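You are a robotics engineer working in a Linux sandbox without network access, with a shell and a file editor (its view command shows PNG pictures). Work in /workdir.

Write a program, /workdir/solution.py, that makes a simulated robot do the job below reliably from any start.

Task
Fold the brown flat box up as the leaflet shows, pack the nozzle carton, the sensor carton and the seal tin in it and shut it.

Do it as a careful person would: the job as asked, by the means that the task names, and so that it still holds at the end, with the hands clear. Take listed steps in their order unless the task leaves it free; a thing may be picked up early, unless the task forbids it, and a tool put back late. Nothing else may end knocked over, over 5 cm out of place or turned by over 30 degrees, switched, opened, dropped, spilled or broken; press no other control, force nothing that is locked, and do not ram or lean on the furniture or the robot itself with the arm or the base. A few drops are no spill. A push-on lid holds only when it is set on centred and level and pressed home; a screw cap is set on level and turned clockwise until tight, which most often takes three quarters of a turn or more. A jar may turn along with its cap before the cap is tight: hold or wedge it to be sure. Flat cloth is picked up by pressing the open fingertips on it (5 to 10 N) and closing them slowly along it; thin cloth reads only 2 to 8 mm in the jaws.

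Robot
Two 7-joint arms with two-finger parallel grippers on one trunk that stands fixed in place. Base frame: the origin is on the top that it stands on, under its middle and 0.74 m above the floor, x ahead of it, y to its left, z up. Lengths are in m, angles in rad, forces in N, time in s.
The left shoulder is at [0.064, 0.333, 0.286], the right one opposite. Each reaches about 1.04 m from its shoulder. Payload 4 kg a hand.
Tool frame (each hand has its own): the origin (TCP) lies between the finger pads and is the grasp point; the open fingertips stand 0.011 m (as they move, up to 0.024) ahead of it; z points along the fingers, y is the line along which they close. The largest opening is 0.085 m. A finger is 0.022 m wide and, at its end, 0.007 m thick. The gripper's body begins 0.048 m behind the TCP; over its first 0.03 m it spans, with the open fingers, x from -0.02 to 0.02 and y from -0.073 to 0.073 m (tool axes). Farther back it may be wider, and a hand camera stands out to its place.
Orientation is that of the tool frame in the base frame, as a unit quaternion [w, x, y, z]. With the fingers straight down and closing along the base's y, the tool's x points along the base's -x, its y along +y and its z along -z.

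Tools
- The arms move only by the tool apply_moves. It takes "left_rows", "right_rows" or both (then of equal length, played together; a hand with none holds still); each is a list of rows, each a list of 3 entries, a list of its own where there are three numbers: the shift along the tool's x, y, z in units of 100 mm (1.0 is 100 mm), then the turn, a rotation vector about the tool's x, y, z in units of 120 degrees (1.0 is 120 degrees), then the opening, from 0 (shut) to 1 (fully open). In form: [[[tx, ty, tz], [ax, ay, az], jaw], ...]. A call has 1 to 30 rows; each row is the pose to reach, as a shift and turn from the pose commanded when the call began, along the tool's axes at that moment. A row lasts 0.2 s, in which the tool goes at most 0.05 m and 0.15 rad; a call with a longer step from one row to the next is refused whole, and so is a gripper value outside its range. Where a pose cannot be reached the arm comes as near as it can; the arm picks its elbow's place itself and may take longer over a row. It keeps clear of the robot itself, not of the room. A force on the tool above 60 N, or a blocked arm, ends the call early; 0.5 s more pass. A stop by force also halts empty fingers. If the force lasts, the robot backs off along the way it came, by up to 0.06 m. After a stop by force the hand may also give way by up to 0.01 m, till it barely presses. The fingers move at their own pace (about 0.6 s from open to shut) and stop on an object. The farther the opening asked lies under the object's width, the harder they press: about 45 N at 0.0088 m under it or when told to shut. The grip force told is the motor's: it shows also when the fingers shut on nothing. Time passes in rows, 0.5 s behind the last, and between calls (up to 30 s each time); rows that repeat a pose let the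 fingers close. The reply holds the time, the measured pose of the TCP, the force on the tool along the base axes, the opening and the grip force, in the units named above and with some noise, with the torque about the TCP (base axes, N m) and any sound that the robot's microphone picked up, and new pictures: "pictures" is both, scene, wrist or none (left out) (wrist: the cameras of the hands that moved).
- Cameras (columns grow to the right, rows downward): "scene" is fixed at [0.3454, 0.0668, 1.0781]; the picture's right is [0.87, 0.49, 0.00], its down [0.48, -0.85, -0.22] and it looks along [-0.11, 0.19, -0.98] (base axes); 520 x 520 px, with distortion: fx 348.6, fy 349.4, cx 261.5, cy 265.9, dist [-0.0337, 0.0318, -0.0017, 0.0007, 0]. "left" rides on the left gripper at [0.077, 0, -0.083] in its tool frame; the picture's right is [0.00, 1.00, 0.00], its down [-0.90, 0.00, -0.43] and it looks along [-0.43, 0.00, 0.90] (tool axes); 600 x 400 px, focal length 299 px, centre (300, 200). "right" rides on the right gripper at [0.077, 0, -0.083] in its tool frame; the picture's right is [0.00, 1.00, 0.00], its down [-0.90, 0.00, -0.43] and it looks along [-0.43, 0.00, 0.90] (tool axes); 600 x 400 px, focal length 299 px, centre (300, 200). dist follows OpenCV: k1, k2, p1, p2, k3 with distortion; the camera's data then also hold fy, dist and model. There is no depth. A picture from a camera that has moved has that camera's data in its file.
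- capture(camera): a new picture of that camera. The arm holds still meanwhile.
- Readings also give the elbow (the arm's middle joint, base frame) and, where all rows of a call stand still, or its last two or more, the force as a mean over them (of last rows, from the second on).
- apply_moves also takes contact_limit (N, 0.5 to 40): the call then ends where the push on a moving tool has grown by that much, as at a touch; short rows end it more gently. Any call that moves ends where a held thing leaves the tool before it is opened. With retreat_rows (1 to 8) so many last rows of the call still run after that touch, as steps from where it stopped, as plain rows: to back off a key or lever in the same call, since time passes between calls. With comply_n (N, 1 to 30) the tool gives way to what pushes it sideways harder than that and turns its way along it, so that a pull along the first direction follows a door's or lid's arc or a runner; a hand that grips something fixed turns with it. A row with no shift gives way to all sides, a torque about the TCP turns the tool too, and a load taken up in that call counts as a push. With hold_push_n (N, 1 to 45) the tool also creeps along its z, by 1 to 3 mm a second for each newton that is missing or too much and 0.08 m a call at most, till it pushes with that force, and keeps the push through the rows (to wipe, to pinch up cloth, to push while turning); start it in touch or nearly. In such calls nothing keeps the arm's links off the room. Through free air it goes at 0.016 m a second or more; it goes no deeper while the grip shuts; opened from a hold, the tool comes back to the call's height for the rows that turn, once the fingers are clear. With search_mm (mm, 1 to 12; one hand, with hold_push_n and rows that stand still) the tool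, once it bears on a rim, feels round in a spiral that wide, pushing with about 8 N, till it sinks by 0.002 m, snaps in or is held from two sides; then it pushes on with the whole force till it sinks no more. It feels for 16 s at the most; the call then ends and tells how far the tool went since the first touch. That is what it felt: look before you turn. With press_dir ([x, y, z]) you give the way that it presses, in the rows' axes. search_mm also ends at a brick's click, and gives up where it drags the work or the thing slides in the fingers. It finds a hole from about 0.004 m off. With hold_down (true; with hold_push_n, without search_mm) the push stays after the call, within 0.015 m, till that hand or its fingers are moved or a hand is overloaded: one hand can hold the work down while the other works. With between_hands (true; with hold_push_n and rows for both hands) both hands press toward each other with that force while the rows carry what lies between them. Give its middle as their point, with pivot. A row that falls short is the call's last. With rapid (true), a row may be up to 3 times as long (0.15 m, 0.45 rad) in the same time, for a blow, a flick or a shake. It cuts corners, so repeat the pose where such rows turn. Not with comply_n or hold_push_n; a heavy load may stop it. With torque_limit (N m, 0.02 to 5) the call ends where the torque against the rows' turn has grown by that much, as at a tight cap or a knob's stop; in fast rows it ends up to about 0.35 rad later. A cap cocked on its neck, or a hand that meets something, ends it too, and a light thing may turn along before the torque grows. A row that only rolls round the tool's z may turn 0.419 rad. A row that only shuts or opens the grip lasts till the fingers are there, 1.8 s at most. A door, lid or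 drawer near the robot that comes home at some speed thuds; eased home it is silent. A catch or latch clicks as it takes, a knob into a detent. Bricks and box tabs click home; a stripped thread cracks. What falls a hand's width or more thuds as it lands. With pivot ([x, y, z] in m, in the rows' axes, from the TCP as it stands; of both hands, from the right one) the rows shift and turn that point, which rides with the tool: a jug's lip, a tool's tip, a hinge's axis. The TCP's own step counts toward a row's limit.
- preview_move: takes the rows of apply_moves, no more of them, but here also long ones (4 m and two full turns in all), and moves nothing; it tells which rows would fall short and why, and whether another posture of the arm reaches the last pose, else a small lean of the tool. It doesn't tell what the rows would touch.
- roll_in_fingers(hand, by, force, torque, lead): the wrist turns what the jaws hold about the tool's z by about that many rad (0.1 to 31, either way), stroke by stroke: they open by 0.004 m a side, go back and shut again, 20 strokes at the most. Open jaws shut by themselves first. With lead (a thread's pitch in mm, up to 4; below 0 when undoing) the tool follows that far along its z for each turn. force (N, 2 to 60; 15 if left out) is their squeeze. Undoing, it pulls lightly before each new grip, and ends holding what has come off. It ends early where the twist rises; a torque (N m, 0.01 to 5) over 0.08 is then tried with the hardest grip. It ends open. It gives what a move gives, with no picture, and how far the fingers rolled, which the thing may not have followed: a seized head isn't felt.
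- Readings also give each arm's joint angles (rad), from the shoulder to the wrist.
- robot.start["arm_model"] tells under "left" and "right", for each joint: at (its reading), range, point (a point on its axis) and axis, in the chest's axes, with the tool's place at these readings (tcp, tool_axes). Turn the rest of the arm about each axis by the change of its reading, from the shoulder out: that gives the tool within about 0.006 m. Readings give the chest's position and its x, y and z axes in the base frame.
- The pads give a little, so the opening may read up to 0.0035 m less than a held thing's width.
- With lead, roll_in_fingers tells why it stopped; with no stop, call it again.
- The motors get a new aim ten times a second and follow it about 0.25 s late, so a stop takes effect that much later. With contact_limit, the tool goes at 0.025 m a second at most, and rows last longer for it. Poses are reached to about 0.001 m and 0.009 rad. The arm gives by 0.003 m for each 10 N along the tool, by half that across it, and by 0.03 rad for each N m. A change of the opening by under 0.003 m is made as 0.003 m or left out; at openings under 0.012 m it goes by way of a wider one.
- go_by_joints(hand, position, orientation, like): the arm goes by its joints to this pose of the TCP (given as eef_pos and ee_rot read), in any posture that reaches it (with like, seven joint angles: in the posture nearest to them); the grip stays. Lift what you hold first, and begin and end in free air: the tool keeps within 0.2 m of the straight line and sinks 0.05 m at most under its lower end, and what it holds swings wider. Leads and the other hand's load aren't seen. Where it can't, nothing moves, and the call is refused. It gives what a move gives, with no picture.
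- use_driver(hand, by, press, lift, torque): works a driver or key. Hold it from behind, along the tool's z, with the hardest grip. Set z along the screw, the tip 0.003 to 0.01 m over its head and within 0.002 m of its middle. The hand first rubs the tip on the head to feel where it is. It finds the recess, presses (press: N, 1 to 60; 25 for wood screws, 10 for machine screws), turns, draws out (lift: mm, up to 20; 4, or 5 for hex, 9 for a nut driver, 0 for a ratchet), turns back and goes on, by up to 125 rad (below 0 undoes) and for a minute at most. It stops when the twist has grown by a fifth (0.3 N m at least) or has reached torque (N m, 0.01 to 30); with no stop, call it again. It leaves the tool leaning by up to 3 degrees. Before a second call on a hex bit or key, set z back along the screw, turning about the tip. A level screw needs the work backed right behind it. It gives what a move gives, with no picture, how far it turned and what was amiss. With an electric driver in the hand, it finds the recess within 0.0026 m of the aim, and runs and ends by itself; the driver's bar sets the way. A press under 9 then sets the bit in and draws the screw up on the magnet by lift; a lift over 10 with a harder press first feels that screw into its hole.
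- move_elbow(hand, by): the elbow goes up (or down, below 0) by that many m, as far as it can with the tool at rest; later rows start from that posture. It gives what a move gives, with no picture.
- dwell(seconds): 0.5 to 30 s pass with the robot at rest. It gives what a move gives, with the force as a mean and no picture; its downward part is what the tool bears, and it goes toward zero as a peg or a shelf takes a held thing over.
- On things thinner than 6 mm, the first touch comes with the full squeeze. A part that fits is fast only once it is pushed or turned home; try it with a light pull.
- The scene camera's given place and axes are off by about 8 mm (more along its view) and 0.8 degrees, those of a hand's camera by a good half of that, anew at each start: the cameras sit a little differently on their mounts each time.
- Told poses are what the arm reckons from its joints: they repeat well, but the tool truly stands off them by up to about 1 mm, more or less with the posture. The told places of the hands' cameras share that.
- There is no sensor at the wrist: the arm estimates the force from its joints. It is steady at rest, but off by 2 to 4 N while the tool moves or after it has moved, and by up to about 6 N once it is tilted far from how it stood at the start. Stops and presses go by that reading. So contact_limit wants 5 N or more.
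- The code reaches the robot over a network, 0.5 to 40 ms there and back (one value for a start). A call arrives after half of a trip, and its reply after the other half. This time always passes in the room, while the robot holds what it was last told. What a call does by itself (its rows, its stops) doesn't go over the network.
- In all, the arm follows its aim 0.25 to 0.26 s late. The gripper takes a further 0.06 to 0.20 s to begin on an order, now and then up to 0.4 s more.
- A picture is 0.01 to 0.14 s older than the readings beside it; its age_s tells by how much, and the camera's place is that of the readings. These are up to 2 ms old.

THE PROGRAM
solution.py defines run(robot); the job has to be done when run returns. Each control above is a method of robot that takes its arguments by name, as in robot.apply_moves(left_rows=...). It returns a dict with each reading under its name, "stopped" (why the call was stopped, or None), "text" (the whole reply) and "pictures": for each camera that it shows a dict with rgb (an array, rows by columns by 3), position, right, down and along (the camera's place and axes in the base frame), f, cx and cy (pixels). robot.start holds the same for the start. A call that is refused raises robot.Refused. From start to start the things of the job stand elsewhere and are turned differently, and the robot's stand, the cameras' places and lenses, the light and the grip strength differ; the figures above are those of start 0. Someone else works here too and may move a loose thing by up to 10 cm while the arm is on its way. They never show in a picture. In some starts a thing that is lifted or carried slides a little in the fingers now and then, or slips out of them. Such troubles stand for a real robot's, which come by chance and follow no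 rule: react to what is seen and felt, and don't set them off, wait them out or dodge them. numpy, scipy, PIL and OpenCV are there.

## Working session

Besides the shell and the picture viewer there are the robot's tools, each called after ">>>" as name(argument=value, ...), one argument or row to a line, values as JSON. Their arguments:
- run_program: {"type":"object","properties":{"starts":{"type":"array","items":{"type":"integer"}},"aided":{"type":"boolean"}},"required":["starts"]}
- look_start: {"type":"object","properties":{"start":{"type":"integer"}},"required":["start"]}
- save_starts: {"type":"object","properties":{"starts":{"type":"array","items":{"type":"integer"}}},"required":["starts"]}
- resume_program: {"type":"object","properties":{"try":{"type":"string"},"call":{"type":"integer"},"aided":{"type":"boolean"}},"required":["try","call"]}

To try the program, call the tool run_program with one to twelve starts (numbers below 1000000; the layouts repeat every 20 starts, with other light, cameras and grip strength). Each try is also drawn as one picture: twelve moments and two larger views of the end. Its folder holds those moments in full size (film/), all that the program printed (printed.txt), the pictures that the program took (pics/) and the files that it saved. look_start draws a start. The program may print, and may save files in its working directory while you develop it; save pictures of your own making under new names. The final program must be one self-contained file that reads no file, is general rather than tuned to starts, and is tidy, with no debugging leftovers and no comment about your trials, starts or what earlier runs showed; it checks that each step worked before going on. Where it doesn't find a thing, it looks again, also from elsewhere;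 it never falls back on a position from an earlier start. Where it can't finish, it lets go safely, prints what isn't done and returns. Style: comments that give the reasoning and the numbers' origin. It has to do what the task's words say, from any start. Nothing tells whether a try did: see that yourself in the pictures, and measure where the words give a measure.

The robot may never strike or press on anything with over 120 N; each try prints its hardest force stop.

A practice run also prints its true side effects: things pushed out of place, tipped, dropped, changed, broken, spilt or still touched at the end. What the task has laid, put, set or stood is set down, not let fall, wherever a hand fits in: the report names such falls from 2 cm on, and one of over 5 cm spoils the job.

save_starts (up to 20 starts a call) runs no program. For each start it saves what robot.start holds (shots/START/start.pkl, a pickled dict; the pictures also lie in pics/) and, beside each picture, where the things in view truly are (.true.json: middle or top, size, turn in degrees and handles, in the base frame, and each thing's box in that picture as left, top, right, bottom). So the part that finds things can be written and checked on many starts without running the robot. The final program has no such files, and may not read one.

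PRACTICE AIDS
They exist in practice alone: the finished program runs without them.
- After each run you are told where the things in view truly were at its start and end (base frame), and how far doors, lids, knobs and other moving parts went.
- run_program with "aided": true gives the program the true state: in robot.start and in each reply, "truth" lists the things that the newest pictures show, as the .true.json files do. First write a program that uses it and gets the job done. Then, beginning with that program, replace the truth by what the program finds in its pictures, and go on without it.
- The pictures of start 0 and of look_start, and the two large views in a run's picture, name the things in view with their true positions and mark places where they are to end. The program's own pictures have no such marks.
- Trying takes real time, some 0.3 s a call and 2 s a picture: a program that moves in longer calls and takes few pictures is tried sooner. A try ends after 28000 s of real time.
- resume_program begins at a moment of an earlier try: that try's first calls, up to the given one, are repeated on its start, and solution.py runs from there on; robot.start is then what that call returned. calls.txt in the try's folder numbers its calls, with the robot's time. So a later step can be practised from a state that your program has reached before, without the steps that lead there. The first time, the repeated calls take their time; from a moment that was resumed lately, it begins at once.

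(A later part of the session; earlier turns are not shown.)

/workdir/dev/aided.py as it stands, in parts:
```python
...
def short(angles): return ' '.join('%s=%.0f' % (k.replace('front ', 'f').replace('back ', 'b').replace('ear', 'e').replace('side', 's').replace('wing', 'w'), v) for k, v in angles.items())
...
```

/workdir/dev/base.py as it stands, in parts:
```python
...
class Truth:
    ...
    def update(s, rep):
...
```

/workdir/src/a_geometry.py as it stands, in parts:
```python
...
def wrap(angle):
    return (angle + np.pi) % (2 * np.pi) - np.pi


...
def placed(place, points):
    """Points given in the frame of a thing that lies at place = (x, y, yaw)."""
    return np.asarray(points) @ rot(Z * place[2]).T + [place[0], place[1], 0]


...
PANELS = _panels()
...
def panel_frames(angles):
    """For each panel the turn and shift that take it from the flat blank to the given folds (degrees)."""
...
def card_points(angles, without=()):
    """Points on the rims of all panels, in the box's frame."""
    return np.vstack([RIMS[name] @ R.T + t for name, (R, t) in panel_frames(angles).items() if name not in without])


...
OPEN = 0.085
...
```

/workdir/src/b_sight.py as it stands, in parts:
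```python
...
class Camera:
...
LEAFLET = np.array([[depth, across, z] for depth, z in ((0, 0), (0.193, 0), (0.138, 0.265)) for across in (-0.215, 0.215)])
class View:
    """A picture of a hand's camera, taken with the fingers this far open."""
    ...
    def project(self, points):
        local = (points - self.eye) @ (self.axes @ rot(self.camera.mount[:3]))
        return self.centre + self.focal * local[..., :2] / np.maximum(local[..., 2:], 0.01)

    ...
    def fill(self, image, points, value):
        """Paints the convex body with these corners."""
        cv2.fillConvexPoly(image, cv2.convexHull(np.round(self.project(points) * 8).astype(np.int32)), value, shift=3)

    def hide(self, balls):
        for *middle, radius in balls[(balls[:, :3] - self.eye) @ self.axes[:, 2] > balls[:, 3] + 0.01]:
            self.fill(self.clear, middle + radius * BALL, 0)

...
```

```bash
cd /workdir; cat src/d_job.py
```

```text
# ---------------------------------------------------------------------------------------------
# The job: look, do the first thing that is still to do, look again.
# ---------------------------------------------------------------------------------------------

GOOD = 0.003  # a plan with this score is worth taking without moving the box first
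FAIR = -0.012  # and one with this, once it has been moved
TRIES = 6
SURVEY = [(0.30, 0.50, 10), (0.32, 0.48, -25), (0.30, 0.14, -25), (0.26, 0.13, 15)]  # x, y to the own side, lean


class Job:
    def __init__(self, robot):
        self.robot = robot
        self.room = Room()
        self.arms = Arms(robot, self.room)
        self.cameras = {hand: Camera() for hand in HANDS}
        self.place = None
        self.angles = dict.fromkeys(PANELS, 0.0)
        self.seated = False
        self.moved = False  # whether the box has been slid for the step that is due
        self.packed = {}  # the items that were set down in the box: their places in its frame
        self.tries = Counter()
        self.snags = 0
        self.busy = []  # what the hands last worked on

    # Looking

    def view(self, hand):
        view = View(self.robot.capture(camera=hand)["pictures"][hand], self.cameras[hand], self.arms.gap[hand])
        view.hide(self.arms.balls(OTHER[hand]))
        view.fill(view.clear, placed(self.room.leaflet, LEAFLET), 0)
        return view

    def view_from(self, hand, p, R):
        try:
            self.arms.swing(hand, p, R, OPEN)
        except OutOfReach:
            print(f"The {hand} hand looks from as near as it gets.")
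        return self.view(hand)

    def view_of(self, hand, points, **options):
        _, p, R = plan_view(hand, points, self.room, **options)
        if p is None:
            raise Snag(f"the {hand} hand has nowhere to look from")
        self.arms.make_way(OTHER[hand], p)
        return self.view_from(hand, p, R)

    def sweep(self):
        """Pictures of the whole bench, and of what lies behind the arm bases."""
        views = []
        for hand in HANDS:
            self.arms.make_way(OTHER[hand], np.zeros(3))
            for x, y, lean in SURVEY:
                views.append(self.view_from(hand, np.array([x, y * np.sign(SHOULDER[hand][1]), 0.45]), downward(X, lean)))
        return views

    def survey(self):
        """Finds everything. The flat blank is a known pattern, seen from many sides, and so also tells how the cameras sit."""
        arms = self.arms
        for hand in HANDS:
            arms.rise(hand)
        for hand in sorted(HANDS, key=lambda h: -abs(arms.p[h][1])):
            arms.swing(hand, *from_polar(hand, [rad(25) * np.sign(SHOULDER[hand][1]), 0.33, HIGH, 0, 0, 0]))
            arms.elbow_up(hand)
        views = self.sweep()
        for camera in self.cameras.values():
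            learn_blue(camera, [view for view in views if view.camera is camera])
        plan = BenchPlan(views)
        self.place = plan.blank()
        self.room.leaflet = plan.leaflet(self.place)
        close = [self.view_of(hand, placed(self.place, card_points({})), rolls=[roll])
                 for hand in HANDS[::-1] for roll in (-65, 0, 65)]
        self.place, _ = fit_place(views + close, self.place, {}, list(self.cameras.values()), (12, 8, 4, 3))
        plan = BenchPlan(views)
        self.room.bench, self.room.leaflet = plan.edges, plan.leaflet(self.place)
        for view in views:
            view.fill(view.clear, placed(self.room.leaflet, LEAFLET), 0)
        for name in ITEMS:
            self.note_item(name, views + close)

    def note_item(self, name, views, near=None):
        found = [sighting for view in views for sighting in sightings(view, name, self.room, near)]
        score, place = max(found, key=lambda sighting: sighting[0], default=(0, None))
        if score > 0.5:
            self.room.items[name] = place
        return score > 0.5

    def find_item(self, name):
        """Looks where it was last seen, then all over the bench."""
        if name in self.room.items:
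            points = placed(self.room.items[name], ring(0, 0, 0, 0.1))
            hand = max(HANDS, key=lambda h: plan_view(h, points, self.room)[0])
            if self.note_item(name, [self.view_of(hand, points)]):
                return
        if not self.note_item(name, self.sweep()):
            self.room.items.pop(name, None)
            raise Snag(f"the {name} is not in sight")

    def box_views(self):
        points = placed(self.place, card_points(self.angles))
        hand = max(HANDS, key=lambda h: plan_view(h, points, self.room)[0] - 0.3 * np.linalg.norm((self.arms.p[h] - points.mean(axis=0))[:2]))
        first = self.view_of(hand, points)
        return [first, self.view_of(hand, points, apart_from=first.eye)]

    def look(self, moving=()):
        """Measures where the box lies and how it is folded; the moving panels may stand anyhow."""
        views = self.box_views()
        self.place, self.angles = measure_box(views, self.place, self.angles, moving)
        for name, place in list(self.room.items.items()):
            self.note_item(name, views, place)

    # Strokes

    def in_world(self, stroke, place=None):
        place = self.place if place is None else place
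        return [(placed(place, p), gap, step) for p, gap, step in stroke.ways], rot(Z * place[2]) @ stroke.R

    def span(self, stroke, place=None):
        """Where the TCP and the wrist come in a stroke."""
        ways, R = self.in_world(stroke, place)
        points = np.array([p for p, _, _ in ways])
        return np.vstack([points, points - WRIST * R[:, 2]])

    def hover(self, hand, stroke, place=None):
        ways, R = self.in_world(stroke, place)
        (x, y, _), gap, _ = ways[0]
        self.arms.swing(hand, np.array([x, y, HIGH]), R, gap)

    def approach(self, hand, stroke):
        """Takes a last picture from above the stroke, since the box may have been shifted meanwhile."""
        self.hover(hand, stroke)
        self.confirm(self.view(hand))

    def confirm(self, view):
        place, count = fit_place([view], self.place, self.angles)
        self.place = place

    def hold_down(self, hand, stroke, force):
        """The arm's stiffness varies with its posture, from 2 to 3 N a mm, so the push is trimmed by the force reading."""
        arms = self.arms
        self.approach(hand, stroke)
        free = arms.force(hand)[2]
        arms.follow(hand, *self.in_world(stroke))
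        give, missing = arms.give(hand)[2], force - (arms.force(hand)[2] - free)
        if not 0.005 < give < PRESS + 0.004:
            raise Snag("the holding hand did not come down on the card")
        if missing > 3:
            arms.go(hand, arms.p[hand] - Z * min(missing / 2400, 0.005), step=0.004)

    def lift(self, hand, stroke, outward, force):
        """Pushes on the cut edge with this force till the stroke's first rest, and goes on from where the edge was felt."""
        arms = self.arms
        ways, R = self.in_world(stroke)
        outward = rot(Z * self.place[2]) @ outward
        arms.follow(hand, ways[:2], R)
        free = arms.force(hand)
        arms.follow(hand, ways[2:AT_EDGE], R)
        for _ in range(3):
            missing = force - (arms.force(hand) - free) @ outward
            if missing > 1.5:
                arms.go(hand, arms.p[hand] - outward * min(missing / 1300, 0.005), step=0.003)
        deeper = arms.p[hand] - ways[AT_EDGE - 1][0]
        felt = outward * np.clip((arms.measured(hand)[0] - ways[2][0]) @ outward + BESIDE, -0.008, 0.008)
        rest = next((i for i, way in enumerate(ways) if way[2] == REST), len(ways))
        shifted = [(p + (deeper if i <= rest else felt), gap, step) for i, (p, gap, step) in enumerate(ways)]
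        arms.follow(hand, shifted[AT_EDGE:], R)

    def roll(self, hand, stroke):
        arms = self.arms
        ways, R = self.in_world(stroke)
        arms.follow(hand, ways[:-2], R)
        arms.grip(hand, 0.0)
        arms.follow(hand, [(None, None, REST)] + ways[-2:], R)

    def shut_lid(self, plan):
        """One hand brings the lid over; the other holds the box till then, and folds the flap in as it comes down."""
        arms, hand, tucker = self.arms, plan.hand, OTHER[plan.hand]
        ways, R = self.in_world(plan.stroke)
        ends = np.cumsum([len(stage) for stage in LID_STAGES])
        over, low, dipped, home, off = (ways[a:b] for a, b in zip([0, *ends], ends))
        spot = (plan.hold.ways[0][0] + tip(0) * plan.hold.R[:, 2]) * X

        def tuck(track):
            path = fingertip_path(spot, -Y, [(-y, z, step) for y, z, step in track], plan.hold.R)
            arms.follow(tucker, *self.in_world(Stroke(path, plan.hold.R, 0)))

        arms.follow(hand, over, R)
        tuck([(-0.08, 0.060, 0.005), (-0.108, 0.075, 0.01)])
        arms.follow(hand, low, R)
        tuck(tuck_track())
        # Card that meets card edge-on would be crushed: the hand stops at a touch.
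        dipping = arms.follow(hand, dipped, R, contact_limit=15)
        tuck([(-0.10, 0.065, 0.005)])
        if dipping:
            arms.follow(hand, home, R, contact_limit=15)
        arms.follow(hand, off, R)

    def fold(self, name, plan):
        arms, hand, holder, fold = self.arms, plan.hand, OTHER[plan.hand], plan.fold
        fold.distrust(plan)
        arms.make_way(hand, self.span(plan.hold))
        self.hold_down(holder, plan.hold, 20 if name in ("back", "lid") else 28)
        self.approach(hand, plan.stroke)
        if name == "lid":
            self.shut_lid(plan)
        elif name == "inner":
            self.roll(hand, plan.stroke)
        elif fold.edge is None:
            arms.follow(hand, *self.in_world(plan.stroke))
        else:
            # From about 16 N on, a push toward the crease makes the edge ride up the finger, rather than slip under it.
            self.lift(hand, plan.stroke, fold.edge, 13 if name == "front" else 19)
        arms.make_way(hand, self.span(plan.hold))
        arms.rise(holder)

    def descend(self, plan, stations):
        """Makes a stroke that needs no second hand, which keeps off all these places of the box."""
        self.arms.make_way(OTHER[plan.hand], np.vstack([self.span(plan.stroke, place) for place in stations]))
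        self.approach(plan.hand, plan.stroke)
        self.arms.follow(plan.hand, *self.in_world(plan.stroke))

    def set_upright(self, plan):
        self.descend(plan, [self.place])
        for gap in (0.0, 0.03):
            self.arms.grip(plan.hand, gap)
        self.arms.rise(plan.hand)

    def seat(self, plan):
        arms = self.arms
        self.descend(plan, [self.place])
        for _ in range(3):
            if arms.clicks < 2 and arms.give(plan.hand)[2] < 0.009:
                arms.go(plan.hand, arms.p[plan.hand] - Z * 0.003, step=0.003)
        arms.rise(plan.hand)

    def slide(self, slides, way):
        pinching = bool(standing(self.angles))
        plan, stations = slides.plan(way, 1 if pinching else 0.13)  # dragging fingers must not slip off the base
        hand, arms = plan.hand, self.arms
        self.descend(plan, stations)
        if pinching:
            arms.grip(hand, 0.0)
        p, R = plan.stroke.ways[-1][0], plan.stroke.R
        places = [between(a, b, f) for a, b in zip(stations, stations[1:]) for f in (1 / 3, 2 / 3, 1)]
        self.place = between(self.place, stations[-1], 1 if pinching else 0.6)
        arms.play(hand, [(placed(place, p), rot(Z * place[2]) @ R, arms.gap[hand]) for place in places], carrying=pinching)
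        if pinching:
            arms.grip(hand, 0.03)
        arms.rise(hand)
        self.moved = pinching and len(stations) == len(way)

    def take(self, name, plan):
        """Grips an item, after a last look from just above it."""
        arms, hand, width = self.arms, plan.hand, ITEMS[name][1]
        place = self.room.items[name]
        arms.make_way(OTHER[hand], np.vstack([self.span(plan.take, place), self.span(plan.put, plan.target)]))
        self.hover(hand, plan.take, place)
        ways, R = self.in_world(plan.take, place)
        arms.go(hand, ways[0][0] + Z * 0.02)
        if not self.note_item(name, [self.view(hand)], place):
            raise Snag(f"the {name} has been moved")
        seen = self.room.items[name]
        seen[2] = place[2] + (0 if name == "seal tin" else wrap(2 * (seen[2] - place[2])) / 2)
        if np.hypot(*(seen - place)[:2]) > 0.012 or abs(seen[2] - place[2]) > rad(15):
            raise Snag(f"the {name} has been moved")
        ways, R = self.in_world(plan.take, seen)
        arms.follow(hand, ways[:-1], R)
        if not arms.follow(hand, ways[-1:], R, contact_limit=10):
            raise Snag(f"a finger came down on the {name}")
        arms.grip(hand, width - 0.009)
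        self.check_grip(hand, name)

    def check_grip(self, hand, name):
        if abs(self.arms.opening(hand) - ITEMS[name][1]) > 0.006:
            raise Snag(f"the {name} is not in the fingers")

    def put(self, name, hand, stroke, target):
        """The item travels as low as the way allows, in case it slips, and is lowered till it bears."""
        arms = self.arms
        ways, R = self.in_world(stroke, target)
        above, down = ways[0][0], ways[-1][0]
        for height in (above[2], 0.2, HIGH):
            room, rows = arms.route(hand, (arms.p[hand] * [1, 1, 0] + Z * height, arms.R[hand]),
                                    (above * [1, 1, 0] + Z * height, R), arms.gap[hand])
            if room > 0.005:
                break
        arms.rise(hand, height, carrying=True)
        arms.travel(hand, rows, carrying=True)
        arms.go(hand, above, step=0.025, carrying=True)
        self.check_grip(hand, name)
        arms.go(hand, down - Z * 0.001, step=0.005, carrying=True, contact_limit=7)
        self.check_grip(hand, name)
        if arms.p[hand][2] > down[2] + 0.012:
            raise Snag(f"the {name} met something on its way down")
        self.room.items[name] = np.array(target)
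        arms.grip(hand, ways[-1][1])
        arms.rise(hand)

    def carry(self, name, plan):
        try:
            self.take(name, plan)
            self.put(name, plan.hand, plan.put, plan.target)
        except Snag as snag:
            self.room.failed[plan.choice] += isinstance(snag, OutOfReach)
            if self.arms.gap[plan.hand] < ITEMS[name][1] and abs(self.arms.opening(plan.hand) - ITEMS[name][1]) < 0.006:
                self.put(name, plan.hand, plan.take, self.room.items[name])
            raise

    # Deciding

    def plan(self, name, place, items):
        angles = self.angles
        if name == "seat":
            return plan_alone(seats(), [place], self.room, items)
        if name in UPRIGHTS:
            return plan_alone(pinches("side" + name[-1]), [place], self.room, items)
        if name in ITEMS:
            slot = np.array([*placed(place, [*SLOTS[name], 0])[:2], place[2]])
            return plan_carry(name, slot, self.room, place, READY, self.packed.items())
        if name == "inner":
            folds = [roll_for(*(max(4 * round(angles[n] / 4), low) for n, low in (("front", 22), ("top", 0), ("inner", 0))))]
        else:
            folds = [fold_for(edge, angles[name] < 15) for edge in (FRONT_EDGES if name == "front" else [name])]
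        return best_of(fold.plan(place, self.room, items) for fold in folds)

    def due(self):
        """The steps that are left, in the leaflet's order. Those of one group may be taken in any order."""
        angles, groups = self.angles, []
        if not self.seated:
            if angles["front"] < 15:
                # With its ears in, a side can't be bent over any more.
                free = [side for side in SIDES if max(angles["front ear" + side[-1]], angles["back ear" + side[-1]]) < 30]
                ears = [ear for ear in EARS if angles[ear] < 78]
                # A side that leans in jams its first ear; one that leans out puts its ear in the inner wall's way.
                askew = [side for side in SIDES if (angles[side] > 93 if side in free else angles[side] < 85 and not ears)]
                groups += [[side for side in free if angles[side] < 79],
                           ["upright" + side[-1] for side in askew if self.tries["upright" + side[-1]] < 2], ears, ["front"]]
            groups += [["inner"] * bool(angles["top"] + angles["inner"] < 160), ["seat"]]
        if angles["back"] < 15:
            groups.append([wing for wing in WINGS if angles[wing] < 88] + ["flap"] * bool(angles["flap"] < 45))
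        groups += [[name] for name in SLOTS if name not in self.packed]
        groups += [["back"] * bool(angles["back"] < 15), ["lid"] * bool(angles["back"] + angles["lid"] < 170)]
        return [group for group in groups if group]

    def merit(self, groups, place, items):
        """The best score for a step that is due, and something for each further one that can be done without moving on."""
        scores = np.array([self.plan(name, place, items).score for name in groups[0]])
        if scores.max() < FAIR:
            return -1
        merit = scores.max() + 0.006 * max(np.sum(scores > GOOD + 0.002) - 1, 0)
        for group in groups[1:]:
            if scores.min() < GOOD + 0.002:
                break
            scores = np.array([self.plan(name, place, items).score for name in group if name not in ITEMS] or [1])
            merit += 0.004 * np.sum((scores > GOOD + 0.002) & (scores < 1))
        return merit

    def better_place(self, groups, slides):
        """The way to the best place for the box, and the items that have to go first."""
        def worth_of(i, items):
            trouble = 0.01 * slides.length[i] + 0.008 * (slides.places[i, 2] - slides.square) ** 2 + 0.002 * (i > 0)
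            return self.merit(groups, slides.places[i], items) - trouble

        ends = [0] + [i for i, length in enumerate(slides.length) if 0.012 < length < np.inf and slides.margin[i] > 0.005]
        best = -1, [0], ()
        for worth, end in sorted(((worth_of(i, ()), i) for i in ends), reverse=True):
            if worth <= best[0]:
                break
            way = slides.way(end)
            in_way = set().union(*(slides.in_way[i] for i in way))
            for count in range(len(self.room.items) + 1):
                for gone in combinations(self.room.items, count):
                    if in_way <= set(gone) and worth - 0.006 * count > best[0]:
                        rest = [name for name in self.room.items if name not in gone]
                        best = max(best, (worth_of(end, rest) - 0.006 * count, way, gone), key=lambda entry: entry[0])
        return best[1:]

    def put_aside(self, name, stations):
        """Sets an item down clear of the box at these places and of the bench it may need later, where it is easy to take again."""
        room, start = self.room, self.room.items[name]
        square = np.round(self.place[2] / np.pi) * np.pi
        card = np.vstack([placed(place, card_points(self.angles)) for place in stations])
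        spots = grid((-0.2, 0.5), (-0.7, 0.7), 0.04).reshape(-1, 3)
        x, y, _ = unplaced((0.17, 0, square), spots).T
        outside = np.maximum(np.abs(x) - 0.17, np.abs(y - 0.09) - 0.42)
        free = np.minimum.reduce([room.on_bench(spots), room.leaflet_distance(spots), cKDTree(card).query(spots)[0] - 0.04]
                                 + [room.item_distance(spots, other) for other in room.items])
        worth = np.minimum(outside, 0.06) + np.minimum(free, 0.08) - 0.03 * np.linalg.norm(spots[:, :2] - start[:2], axis=1)
        best = -1, None
        for i in sorted(np.flatnonzero(free > 0.06), key=lambda i: -worth[i])[:80]:
            for hand in HANDS:
                out = spots[i] - SHOULDER[hand]
                plan = plan_carry(name, (*spots[i, :2], np.arctan2(out[1], out[0])), room, self.place, self.angles, hands=[hand])
                if plan.hand and worth[i] + 3 * plan.score > best[0]:
                    best = worth[i] + 3 * plan.score, plan
        if best[1] is None:
            raise GiveUp(f"no hand can take the {name}")
        self.attempt(name + " aside")
        self.carry(name, best[1])

    def attempt(self, what):
        self.tries[what] += 1
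        if self.tries[what] > TRIES:
            raise GiveUp(f"{TRIES} tries at the {what} failed")

    def step(self, groups):
        names, items = groups[0], list(self.room.items)
        name, plan = max(((name, self.plan(name, self.place, items)) for name in names), key=lambda entry: entry[1].score)
        self.busy = []
        if plan.score < (FAIR if self.moved or name in ITEMS else GOOD):
            slides = Slides(self.angles, self.place, self.room)
            way, gone = self.better_place(groups, slides)
            if gone:
                self.busy = [gone[0]]
                return self.put_aside(gone[0], slides.places[way])
            if len(way) > 1 and self.tries["slide"] < 2 * TRIES:
                self.tries["slide"] += 1
                self.slide(slides, way)
                return self.look()
            if name in ITEMS and not plan.hand:
                self.busy = [name]
                return self.put_aside(name, [self.place])
            if not plan.hand:
                raise GiveUp("no room for the " + " or ".join(names))
        self.moved, self.busy, self.tries["slide"] = False, [name], 0
        self.attempt(name)
        if name in ITEMS:
            self.carry(name, plan)
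            del self.room.items[name]
            self.packed[name] = np.array([*SLOTS[name], 0])
        elif name == "seat":
            self.seat(plan)
            self.seated = True
        elif name in UPRIGHTS:
            self.set_upright(plan)
        else:
            self.fold(name, plan)
        self.look([name])

    def let_go(self):
        """Opens the fingers a little, and draws both hands up: first the one that stands higher."""
        arms = self.arms
        for hand in sorted(HANDS, key=lambda h: -arms.p[h][2]):
            if arms.p[hand][2] < HIGH - 0.01:
                arms.grip(hand, min(max(arms.gap[hand], arms.opening(hand) + 0.012), OPEN))
                arms.rise(hand)

    def work(self):
        shaken = False
        while True:
            try:
                if shaken:
                    self.let_go()
                if self.place is None or self.room.bench is None:
                    self.survey()
                elif shaken:
                    self.look(self.busy)
                for name in ITEMS:
                    if name not in self.packed and (name not in self.room.items or (shaken and name in self.busy)):
                        self.find_item(name)
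                shaken = False
                if not self.due():
                    return
                self.step(self.due())
            except Snag as snag:
                print(f"Looking again: {snag}.")
                shaken = True
                self.snags += 1
                if self.snags > 20:
                    raise GiveUp("too much has gone wrong") from None


def run(robot):
    job = Job(robot)
    try:
        job.work()
        print("The box is folded, packed and shut.")
    except GiveUp as reason:
        print(f"Not done, since {reason}. Left to do: {', '.join(sum(job.due(), []))}.")
    try:
        job.let_go()
    except Snag as snag:
        print(f"The hands are not clear: {snag}.")
```

```bash
cd /workdir; cat dev/aided.py; cat dev/lib.py; cat dev/sub.py; cat dev/tplan.py; cat dev/resume.py
```

```text
import time
T0 = time.time()
def log(*a): print(*a, flush=True)
np.set_printoptions(precision=4, suppress=True, linewidth=200)
NAMES = {'right side': 'side+', 'left side': 'side-', 'right front ear': 'front ear+', 'left front ear': 'front ear-', 'right back ear': 'back ear+', 'left back ear': 'back ear-',
         'front wall': 'front', 'wall top': 'top', 'inner wall': 'inner', 'back wall': 'back', 'lid': 'lid', 'right lid wing': 'wing+', 'left lid wing': 'wing-', 'lid flap': 'flap'}
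def read_truth(rep, loud=False):
    place, angles, items, leaflet = None, {}, {}, None
    T = {t['name'].replace('brown flat box', 'box').replace('box ', ''): t for t in rep.get('truth') or []}
    for n, t in T.items():
        if n in NAMES: angles[NAMES[n]] = t['now']
        if n in ITEMS: items[n] = np.array([*t['centre'][:2], rad(t['yaw'])])
        if n == 'leaflet':
            a = rad(t['yaw'] + 90); leaflet = np.array([*(np.array(t['centre'][:2]) - 0.0965 * heading(a)[:2]), a])
    if 'box' in T:
        t = T['box']; A = [np.zeros(2)]; B = [np.array(t['centre'][:2])]
        fr = panel_frames(angles)
        for n, k in NAMES.items():
            if n in T and (PANELS[k].parent == 'base' or PANELS[k].parent in angles and k in ('lid', 'top') or (k in ('flap', 'wing+', 'wing-') and 'lid' in angles and 'back' in angles)):
                R, s = fr[k]; A.append((R @ PANELS[k].crease + s)[:2]); B.append(np.array(T[n]['pivot'][:2]))
        A, B = np.array(A), np.array(B); yaw = rad(t['yaw'])
        if len(A) > 2:
            a, b = A - A.mean(0), B - B.mean(0)
            yaw += np.clip(wrap(np.arctan2((a[:, 0] * b[:, 1] - a[:, 1] * b[:, 0]).sum(), (a * b).sum()) - yaw), -rad(0.5), rad(0.5))
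        c = B.mean(0) - (rot(Z * yaw)[:2, :2] @ A.mean(0))
        place = np.array([*c, yaw])
        if t.get('tilt'): angles['base'] = t['tilt']
        else: angles['base'] = 0
    return place, angles, items, leaflet
def fmt(angles): return ' '.join('%s=%.0f' % (k.replace(' ', '_'), v) for k, v in sorted(angles.items()) if abs(v) > 1.5)

def view_pose(eye, target, camera_side):
    along = unit(np.asarray(target, float) - eye)
    down = -np.asarray(camera_side, float); down = unit(down - along * (down @ along))
    a = rad(13); Ct = np.column_stack([[0, 1, 0], [-np.cos(a), 0, -np.sin(a)], [-np.sin(a), 0, np.cos(a)]])
    R = np.column_stack([np.cross(down, along), down, along]) @ Ct.T
    return np.asarray(eye) - R @ np.array([0.077, 0, -0.083]), R

class Timed:
    def __init__(s, r): s.r = r; s.start = r.start; s.Refused = r.Refused; s.t = r.start['time']; s.n = 0; s.loud = False; s.heard = ''; s.trace = []
    def __getattr__(s, k):
        f = getattr(s.r, k)
        def g(**kw):
            if k == 'apply_moves' and s.job.arms.ROWS < 30: kw['pictures'] = s.job.PICS
            t = time.time(); rep = f(**kw); s.n += 1
            s.trace.append(dict(n=s.n, k=k, tag=s.job.tag, place=s.job.place, kw=kw, cmd=({h: s.job.arms.p[h].copy() for h in HANDS}, {h: s.job.arms.R[h].copy() for h in HANDS}),
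                                truth=read_truth(rep, False) if rep.get('pictures') else None, **{a: b for a, b in rep.items() if a not in ('pictures', 'truth')}))
            rows = kw.get('left_rows') or kw.get('right_rows') or []
            h = 'left' if 'left_rows' in kw else 'right'
            if s.loud and 'time' in rep:
                log('      #%d' % s.n, k, h if rows else '', len(rows), 'sim %.1f real %.1f' % (rep['time'] - s.t, time.time() - t), rep.get(h + '_eef_pos') if rows else '', rep.get(h + '_contact_force') if rows else '', rep.get(h + '_finger_gap') if rows else '')
            for line in rep['text'].split('\n'):
                if 'heard' in line: s.heard += ' ' + line[line.index('heard'):][:40]
                elif k != 'move_elbow' and ('out of reach' in line or 'stopped' in line) and 'left the tool' not in line and not ('contact_limit' in kw and 'passed its' not in line): log('   !! #%d' % s.n, line[:130].replace('out of reach, approached as far as the arm can', ''))
            s.last = rep
            s.t = rep.get('time', s.t)
            return rep
        return g


import pickle
def short(angles): return ' '.join('%s=%.0f' % (k.replace('front ', 'f').replace('back ', 'b').replace('ear', 'e').replace('side', 's').replace('wing', 'w'), v) for k, v in angles.items())
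class Aided(Job):
    TRUTH = True; PICS = 'both'
    def __init__(self, robot):
        super().__init__(robot); robot.job = self; self.wrap_follow(); self.records = []; self.true = dict(self.angles); self.tag = ''
    TRACE = (); STEP = 4
    def wrap_follow(self):
        follow = self.arms.follow
        def traced(hand, ways, R, **options):
            if R is not None and len(ways) > 3 and any(t in self.tag for t in self.TRACE): self.arms.ROWS = self.STEP
            try: return follow(hand, ways, R, **options)
            finally: self.arms.ROWS = 30
        self.arms.follow = traced
    def view(self, hand):
        view = super().view(hand); rep = self.robot.last
        view.truth = read_truth(rep)
        pic = dict(rep['pictures'][hand]); pic['rgb'] = cv2.imencode('.png', pic['rgb'])[1]
        view.record = dict(n=self.robot.n, hand=hand, pic=pic, truth=view.truth, balls=self.arms.balls(OTHER[hand]), tag=self.tag, gap=self.arms.gap[hand],
                           mount=self.cameras[hand].mount.copy(), blue=self.cameras[hand].blue.copy(), leaflet=self.room.leaflet, bench=self.room.bench,
                           place=None if self.place is None else self.place.copy(), angles=dict(self.angles), items=dict(self.room.items), packed=dict(self.packed), seated=self.seated)
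        self.records.append(view.record)
        return view
    def survey(self):
        super().survey()
        log('survey t=%.0f' % self.arms.reading['time'], (self.place * [1000, 1000, 57.3]).round(), list(self.room.items))
    def box_views(self):
        self.views = super().box_views(); return self.views
    def note_item(self, name, views, near=None):
        ok = super().note_item(name, views, near)
        for v in views:
            if ok and name in v.truth[2]:
                d = self.room.items[name] - v.truth[2][name]; d[2] = 0 if name == 'seal tin' else wrap(2 * d[2]) / 2
                if np.hypot(*d[:2]) > (0.004 if len(views) == 1 else 0.012) or abs(d[2]) > 0.12: log('  ITEM off', name, (d * [1000, 1000, 57.3]).round(), len(views))
                break
        return ok
    def look(self, moving=()):
        self.tag = 'look'; before = dict(self.true); guess = self.place
        if not self.TRUTH: super().look(moving)
        views = self.box_views() if self.TRUTH else self.views
        place = None
        for v in views:
            v.record['moving'] = list(moving); self.true.update(v.truth[1])
            if v.truth[0] is not None: place = v.truth[0]
        note = ''
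        if self.TRUTH:
            self.angles = {**self.true, 'base': 0}
            if place is not None:
                place[2] = guess[2] + wrap(place[2] - guess[2]); self.place = place
            for name, at in list(self.room.items.items()): self.note_item(name, views, at)
        elif place is not None:
            d = self.place - place; d[2] = wrap(d[2])
            if np.hypot(*d[:2]) > 0.002 or abs(d[2]) > 0.015: note += ' PLACE off %s' % (d * [1000, 1000, 57.3]).round(1)
            wrong = {k: self.angles[k] - v for k, v in self.true.items() if abs(self.angles[k] - v) > 4}
            if wrong: note += ' ANGLE off ' + short(wrong)
        d = (self.place - guess) * [1000, 1000, 57.3]
        if np.abs(d).max() > 4: note += ' moved %s' % d.round()
        log('#%d' % self.robot.n, self.doing.replace('front ', 'f').replace('back ', 'b'), short({k: v for k, v in self.true.items() if abs(v - before[k]) > 2.5}), note + self.robot.heard); self.tag = self.doing = self.robot.heard = ''
    doing = ''
    def confirm(self, view):
        view.record['tag'] = 'confirm'; place = view.truth[0]
        if not self.TRUTH: return super().confirm(view)
        if place is not None:
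            place[2] = self.place[2] + wrap(place[2] - self.place[2]); d = (place - self.place) * [1000, 1000, 57.3]
            if np.abs(d).max() > 2.5: self.doing += ' shift%s' % d.round().astype(int)
            if np.abs(d).max() > 12: raise Snag('the box has moved')
            self.place = place
    def set_upright(self, plan):
        self.doing = 'upright'; super().set_upright(plan)
    def fold(self, name, plan):
        self.doing = '%s(%s%.0f)' % (name, plan.hand[0], plan.score * 1000); self.tag = name; super().fold(name, plan)
    def seat(self, plan):
        self.doing = 'seat'; super().seat(plan)
    def slide(self, slides, way):
        self.doing = 'slide%s' % (slides.places[way[-1]] * [1000, 1000, 57.3]).round().astype(int); super().slide(slides, way)
    def carry(self, name, plan):
        self.doing += '%s(%s%.0f)' % (name[:4].upper(), plan.hand[0], plan.score * 1000); self.tag = 'carry'; super().carry(name, plan)
    def save(self):
        pickle.dump(self.records, open('records.pkl', 'wb')); pickle.dump(self.robot.trace, open('trace.pkl', 'wb'))

def run(robot):
    job = Aided(Timed(robot))
    try:
        job.work(); log('DONE t=%.0f' % job.arms.reading['time'])
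    except GiveUp as reason:
        log('GAVE UP', reason, job.due())
    finally:
        job.save()
import pickle, sys, glob, time
for f in ('a_geometry','b_sight','c_plan'): exec(open(f'/workdir/src/{f}.py').read())
class Job: pass
exec(open('/workdir/dev/aided.py').read())
A, B, C, D = ('/workdir/src/%s.py' % n for n in ('a_geometry', 'b_sight', 'c_plan', 'd_job'))
def sub(f, a, b):
    s = open(f).read(); assert s.count(a) == 1, (f, a, s.count(a)); open(f, 'w').write(s.replace(a, b))
def swap(f, start, end, new):
    s = open(f).read(); assert s.count(start) == 1, (start, s.count(start)); a = s.index(start); b = s.index(end, a + 1) if end else len(s); open(f, 'w').write(s[:a] + new + s[b:])
import sys, time; sys.path.insert(0,'/workdir/dev')
for f in ('a_geometry','b_sight','c_plan','d_job'): exec(open(f'/workdir/src/{f}.py').read())
exec(open('/workdir/dev/aided.py').read().split('def view_pose')[0])
import mock; from layouts import *
class Dry(Job):
    def look(self, moving=()):
        self.box_views()
    def view(self, hand):
        self.robot.shots += 1
        class V: eye = self.arms.p[hand] + self.arms.R[hand] @ LENS
        return V
    def confirm(self, view): pass
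    def note_item(self, *a): return True
    def hold_down(self, hand, stroke, force=28): self.hover(hand, stroke); self.arms.follow(hand, *self.in_world(stroke))
    def lift(self, hand, stroke, outward): self.arms.follow(hand, *self.in_world(stroke))
    def fold(self, name, plan):
        self.out.append('%s(%s%.0f)' % (name.replace('front ', 'f').replace('back ', 'b'), plan.hand[0], plan.score * 1000)); super().fold(name, plan)
        a = self.angles
        if name in SIDES: a[name] = 86; a['front ear' + name[-1]] = a['back ear' + name[-1]] = -41
        elif name in EARS: a[name] = 85
        elif name == 'front': a['front'] = 23
        elif name == 'inner': a.update(front=90, top=79, inner=100)
        elif name in WINGS: a[name] = 94
        elif name == 'flap': a[name] = 60
        elif name == 'back': a[name] = 22
        else: a.update(back=88, lid=93, flap=87)
    def slide(self, slides, way):
        plan, st = slides.plan(way, 1 if standing(self.angles) else .13); end = st[-1]
        self.out.append(('SLIDE' if standing(self.angles) else 'DRAG') + '%s[%.0f %.0f %.0f|%s%.0f]' % ('~' * (len(st) < len(way)), end[0] * 1000, end[1] * 1000, np.degrees(wrap(2 * end[2]) / 2), plan.hand[0], plan.score * 1000)); super().slide(slides, way)
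    def carry(self, name, plan):
        self.out.append('%s%s(%s%.0f)' % (name[:4].upper(), '' if floor_at(self.place, self.angles, plan.target) else '>[%.0f %.0f]' % tuple(plan.target[:2] * 1000), plan.hand[0], plan.score * 1000))
        self.arms.opening = lambda h: ITEMS[name][1]; super().carry(name, plan)
route0 = Arms.route
def route(self, hand, a, b, gap):
    r = route0(self, hand, a, b, gap)
    if r[0] < -0.003 and a[0][2] > 0.3:
        o = self.balls(OTHER[hand]); g = min(ball_gap(arm_balls(hand, *q), o) for q in r[1]); ge = ball_gap(arm_balls(hand, *r[1][-1]), o); gs = ball_gap(arm_balls(hand, *r[1][0]), o)
        job.out.append('!route%.0f{%s %s>%s other %s gap %.0f/%.0f/%.0f}' % (r[0] * 1000, hand[0], (a[0][:2] * 1000).round(), (b[0][:2] * 1000).round(), (self.p[OTHER[hand]] * 1000).round(), gs * 1000, g * 1000, ge * 1000))
    return r
Arms.route = route
for n in [int(a) for a in sys.argv[1:]] or range(20):
    fold_for.cache_clear(); roll_for.cache_clear()
    robot = mock.Mock(n); job = Dry(robot); job.out = []; job.inbox = []; t = time.time()
    job.place, _, items, leaf = read_truth(robot.start)
    job.room.items = {**items, **{k: np.array(v) for k, v in EXTRA.get(n, {}).items()}}; job.room.leaflet = LEAF.get(n, leaf); job.room.bench = BENCH[n]
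    for h in HANDS: job.arms.p[h], job.arms.R[h] = from_polar(h, [0.4 * np.sign(SHOULDER[h][1]), .33, HIGH, 0, 0, 0])
    for h in HANDS:
        robot.r[h + '_eef_pos'] = job.arms.p[h]; x, y, z, w = Rotation.from_matrix(job.arms.R[h]).as_quat(); robot.r[h + '_ee_rot'] = [w, x, y, z]
    job.arms.balls = lambda h: arm_balls(h, job.arms.p[h], job.arms.R[h], job.arms.gap[h])
    p0 = job.place
    try:
        for i in range(40):
            if not job.due(): break
            job.step(job.due())
    except (GiveUp, Snag) as e: job.out.append('*** ' + str(e))
    print(n, '[%.0f %.0f %.0f]' % (p0[0] * 1000, p0[1] * 1000, np.degrees(p0[2])), ' '.join(job.out), '| sim %.0f cpu %.0f pics %d' % (robot.r['time'], time.time() - t, robot.shots), flush=True)
def resumed(robot, run, call):
    timed = Timed.__new__(Timed); robot_start = robot.dwell(seconds=0.5)
    timed.__dict__.update(r=robot, start=robot_start, Refused=robot.Refused, t=robot_start['time'], n=call + 1, loud=False, heard='', trace=[])
    job = Aided(timed)
    R = pickle.load(open('/workdir/runs/%s/records.pkl' % run, 'rb'))
    for r in R:
        job.cameras[r['hand']].mount, job.cameras[r['hand']].blue = r['mount'], r['blue']
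    r = [r for r in R if r['n'] > call][0]
    job.room.leaflet, job.room.bench, job.room.items, job.packed = r['leaflet'], r['bench'], r['items'], r['packed']
    job.place, job.angles, job.true = r['place'], dict(r['angles']), dict(r['angles']); job.seated = r.get('seated', False)
    return job
def show(job, a, names):
    T = job.robot.trace; h = 'left'
    for i, t in enumerate(T):
        if t['n'] < a or not t['truth'] or t['k'] != 'apply_moves': continue
        h = 'left' if 'left_rows' in t['kw'] else 'right'
        m = np.array(t[h + '_eef_pos']); pl = t['place']; w, x, y, z = t[h + '_ee_rot']; R = Rotation.from_quat([x, y, z, w]).as_matrix()
        c = T[i + 1]['cmd'][0][h] if i + 1 < len(T) else m; Rb = rot(-Z * pl[2]); p, ang = t['truth'][:2]
        s = '%d tip%s give%s g%.0f ' % (t['n'], (unplaced(pl, m + R[:, 2] * tip(min(t[h + '_finger_gap'], .085))) * 1000).round().astype(int), (Rb @ (m - c) * 1000).round().astype(int), t[h + '_finger_gap'] * 1000)
        s += ' '.join('%.0f' % ang[n] if n in ang else '?' for n in names)
        if p is not None:
            d = np.array([*(unplaced(pl, [p[0], p[1], 0])[:2] * 1000), np.degrees(wrap(p[2] - pl[2]))])
            if np.abs(d).max() > 1.5: s += ' box%s' % d.round().astype(int)
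        log(re.sub(r'\s+', ' ', s).replace('[ ', '['))
```

```bash
cd /workdir; cat > dev/recs.py <<'EOF'
exec(open('/workdir/dev/lib.py').read())
def mkview(r):
    cam = Camera(); cam.mount, cam.blue = r['mount'], r['blue']
    pic = dict(r['pic']); pic['rgb'] = cv2.imdecode(pic['rgb'], -1)
    v = View(pic, cam, r.get('gap', OPEN)); v.hide(r['balls']); v.fill(v.clear, placed(r['leaflet'], LEAFLET), 0); v.rgb = pic['rgb']; v.r = r
    return v
def looks(run):
    R = pickle.load(open(run + '/records.pkl', 'rb')); out = []; true = dict.fromkeys(PANELS, 0.0)
    L = [r for r in R if 'moving' in r]
    for a, b in zip(L[::2], L[1::2]):
        place = None; before = dict(true)
        for r in (a, b):
            true.update(r['truth'][1])
            if r['truth'][0] is not None: place = r['truth'][0].copy()
        if place is None: continue
        place[2] = a['place'][2] + wrap(place[2] - a['place'][2])
        out.append(dict(run=run, recs=(a, b), place=place, angles={**true, 'base': 0}, guess=a['place'], before=a['angles'], moving=a['moving'], n=a['n'], packed=a['packed'], seen=set(a['truth'][1]) | set(b['truth'][1])))
    return out
def overlay(v, place, angles, scale=2, colour=(255, 0, 0), im=None):
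    im = cv2.resize(v.rgb, None, fx=scale, fy=scale, interpolation=cv2.INTER_CUBIC) if im is None else im
    fr = panel_frames(angles)
    for n, (R, t) in fr.items():
        uv = (v.project(placed(place, PANELS[n].outline @ R.T + t)) + 0.5) * scale - 0.5
        cv2.polylines(im, [np.round(uv * 8).astype(np.int32)], True, colour, 1, cv2.LINE_AA, 3)
    return im
def crop(v, place, angles, im, scale=2, size=None):
    uv = v.project(placed(place, card_points(angles))) * scale
    a = np.clip(uv.min(0) - 20, 0, [600 * scale - 50, 400 * scale - 50]).astype(int); b = np.clip(uv.max(0) + 20, a + 50, [600 * scale, 400 * scale]).astype(int)
    c = im[a[1]:b[1], a[0]:b[0]]
    if size:
        f = min(size[0] / c.shape[1], size[1] / c.shape[0]); c = cv2.resize(c, None, fx=f, fy=f, interpolation=cv2.INTER_AREA if f < 1 else cv2.INTER_CUBIC)
        o = np.zeros((size[1], size[0], 3), np.uint8); o[:c.shape[0], :c.shape[1]] = c[:size[1], :size[0]]; c = o
    return c
def save(name, tiles, cols):
    tiles = list(tiles) + [np.zeros_like(tiles[0])] * (-len(tiles) % cols)
    cv2.imwrite('/workdir/pics/%s.png' % name, np.vstack([np.hstack(tiles[i:i + cols]) for i in range(0, len(tiles), cols)])[..., ::-1])
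EOF
cat > dev/m1.py <<'EOF'
exec(open('/workdir/dev/recs.py').read())
for run in sorted(glob.glob('/workdir/runs/063_*')):
    L = looks(run); print(run[-12:], len(L), ' | '.join(','.join(l['moving']) for l in L))
L = looks('/workdir/runs/063_start3')
tiles = []
for i in (1, 5, 9, 11, 14):
    l = L[i]; print(i, l['moving'], short(l['angles']))
    for r in l['recs']:
        v = mkview(r); tiles.append(crop(v, l['place'], l['angles'], cv2.resize(v.rgb, None, fx=2, fy=2, interpolation=cv2.INTER_CUBIC), size=(600, 400)))
save('m1', tiles[:9], 3)
EOF
python3 dev/m1.py; ls runs | tail -30 | tr '\n' ' '
```

```text
/063_start10 28 sensor carton |  | side+ |  | side- | side- | front ear+ | back ear+ | back ear- | front ear- | upright+ | upright- |  | front | inner | seat | flap | wing- | wing- | wing+ | wing+ | wing- | nozzle carton | nozzle carton | sensor carton | seal tin | back | lid
/063_start11 37  |  |  | side+ |  | side- | side- | side- | side- | side- | back ear+ |  | front ear+ |  | front ear- |  | back ear- | front |  | inner | seat | seal tin |  | flap | flap | wing+ | wing- |  | wing- |  | wing- | nozzle carton | nozzle carton | nozzle carton | nozzle carton | nozzle carton | nozzle carton
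/063_start12 22 side- |  | side+ | front ear- | back ear- | back ear+ | front ear+ | front | inner | seat |  | wing- | wing+ | wing+ | wing+ | flap | nozzle carton | sensor carton | seal tin | back |  | lid
/063_start17 21 side- |  | side+ | side+ | front ear- | front ear+ | back ear+ |  | back ear- | front | inner | seat | flap | wing- |  | wing+ | wing+ | wing+ | wing+ | wing+ | wing+
s/063_start3 29 side- |  | side+ | back ear+ | front ear- | back ear+ | back ear- | front ear+ | upright+ | upright- |  | front | inner | seat | flap | wing+ | wing+ | wing+ | wing+ |  | wing- | nozzle carton | nozzle carton | sensor carton | seal tin | back |  | lid | lid
s/063_start4 16  | side- |  | side+ | back ear- | front ear- |  | back ear+ | upright+ | back ear+ | sensor carton | sensor carton | sensor carton | sensor carton | sensor carton | sensor carton
s/063_start5 32  |  | side- |  | side+ | side+ | back ear+ | front ear- | upright- | front ear- | back ear- |  | front ear+ |  | front | inner | seat | flap |  | wing- |  | wing+ | wing+ |  | wing+ | wing+ | nozzle carton | sensor carton | seal tin | back |  | lid
s/063_start6 8 side- |  | side+ | side+ | side+ | side+ | side+ | side+
s/063_start7 29 side- | nozzle carton |  |  | side+ | front ear+ | front ear- | back ear- |  | back ear+ | upright+ |  | front | inner | seat |  | flap |  | wing+ | wing+ | wing+ |  | wing- | nozzle carton | nozzle carton | nozzle carton | nozzle carton | nozzle carton | nozzle carton
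s/063_start8 31 side- |  | side+ | side+ | side+ | side+ | side+ | side+ | back ear+ | front ear- | front ear+ |  | back ear- | front |  | front | inner | seat |  | wing- | wing- | wing+ | wing+ | flap |  | nozzle carton | nozzle carton | nozzle carton | nozzle carton | nozzle carton | nozzle carton
1 [] base=0 front=0 top=-0 inner=-0 back=-0 lid=0 flap=0 s+=0 fe+=0 be+=0 w+=0 s-=90 fe-=-43 be-=-43 w-=0
5 ['back ear+'] base=0 front=-0 top=0 inner=0 back=0 lid=0 flap=0 s+=89 fe+=-42 be+=94 w+=0 s-=89 fe-=94 be-=-43 w-=0
9 ['upright-'] base=0 front=0 top=0 inner=0 back=0 lid=-0 flap=0 s+=90 fe+=93 be+=93 w+=1 s-=90 fe-=94 be-=97 w-=0
11 ['front'] base=0 front=23 top=1 inner=0 back=-0 lid=0 flap=0 s+=90 fe+=93 be+=93 w+=1 s-=90 fe-=94 be-=97 w-=0
14 ['flap'] base=0 front=90 top=81 inner=98 back=-0 lid=-0 flap=64 s+=91 fe+=90 be+=93 w+=1 s-=92 fe-=90 be-=97 w-=0
055_start2 055_start3 056_start15 057_start0 057_start11 057_start15 057_start2 057_start3 057_start5 058_start0 059_start0 060_start0 061_start0 062_start0 063_start10 063_start11 063_start12 063_start17 063_start3 063_start4 063_start5 063_start6 063_start7 063_start8 064_start6 065_start6 066_start6 067_start17 068_start13 069_start3 
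```

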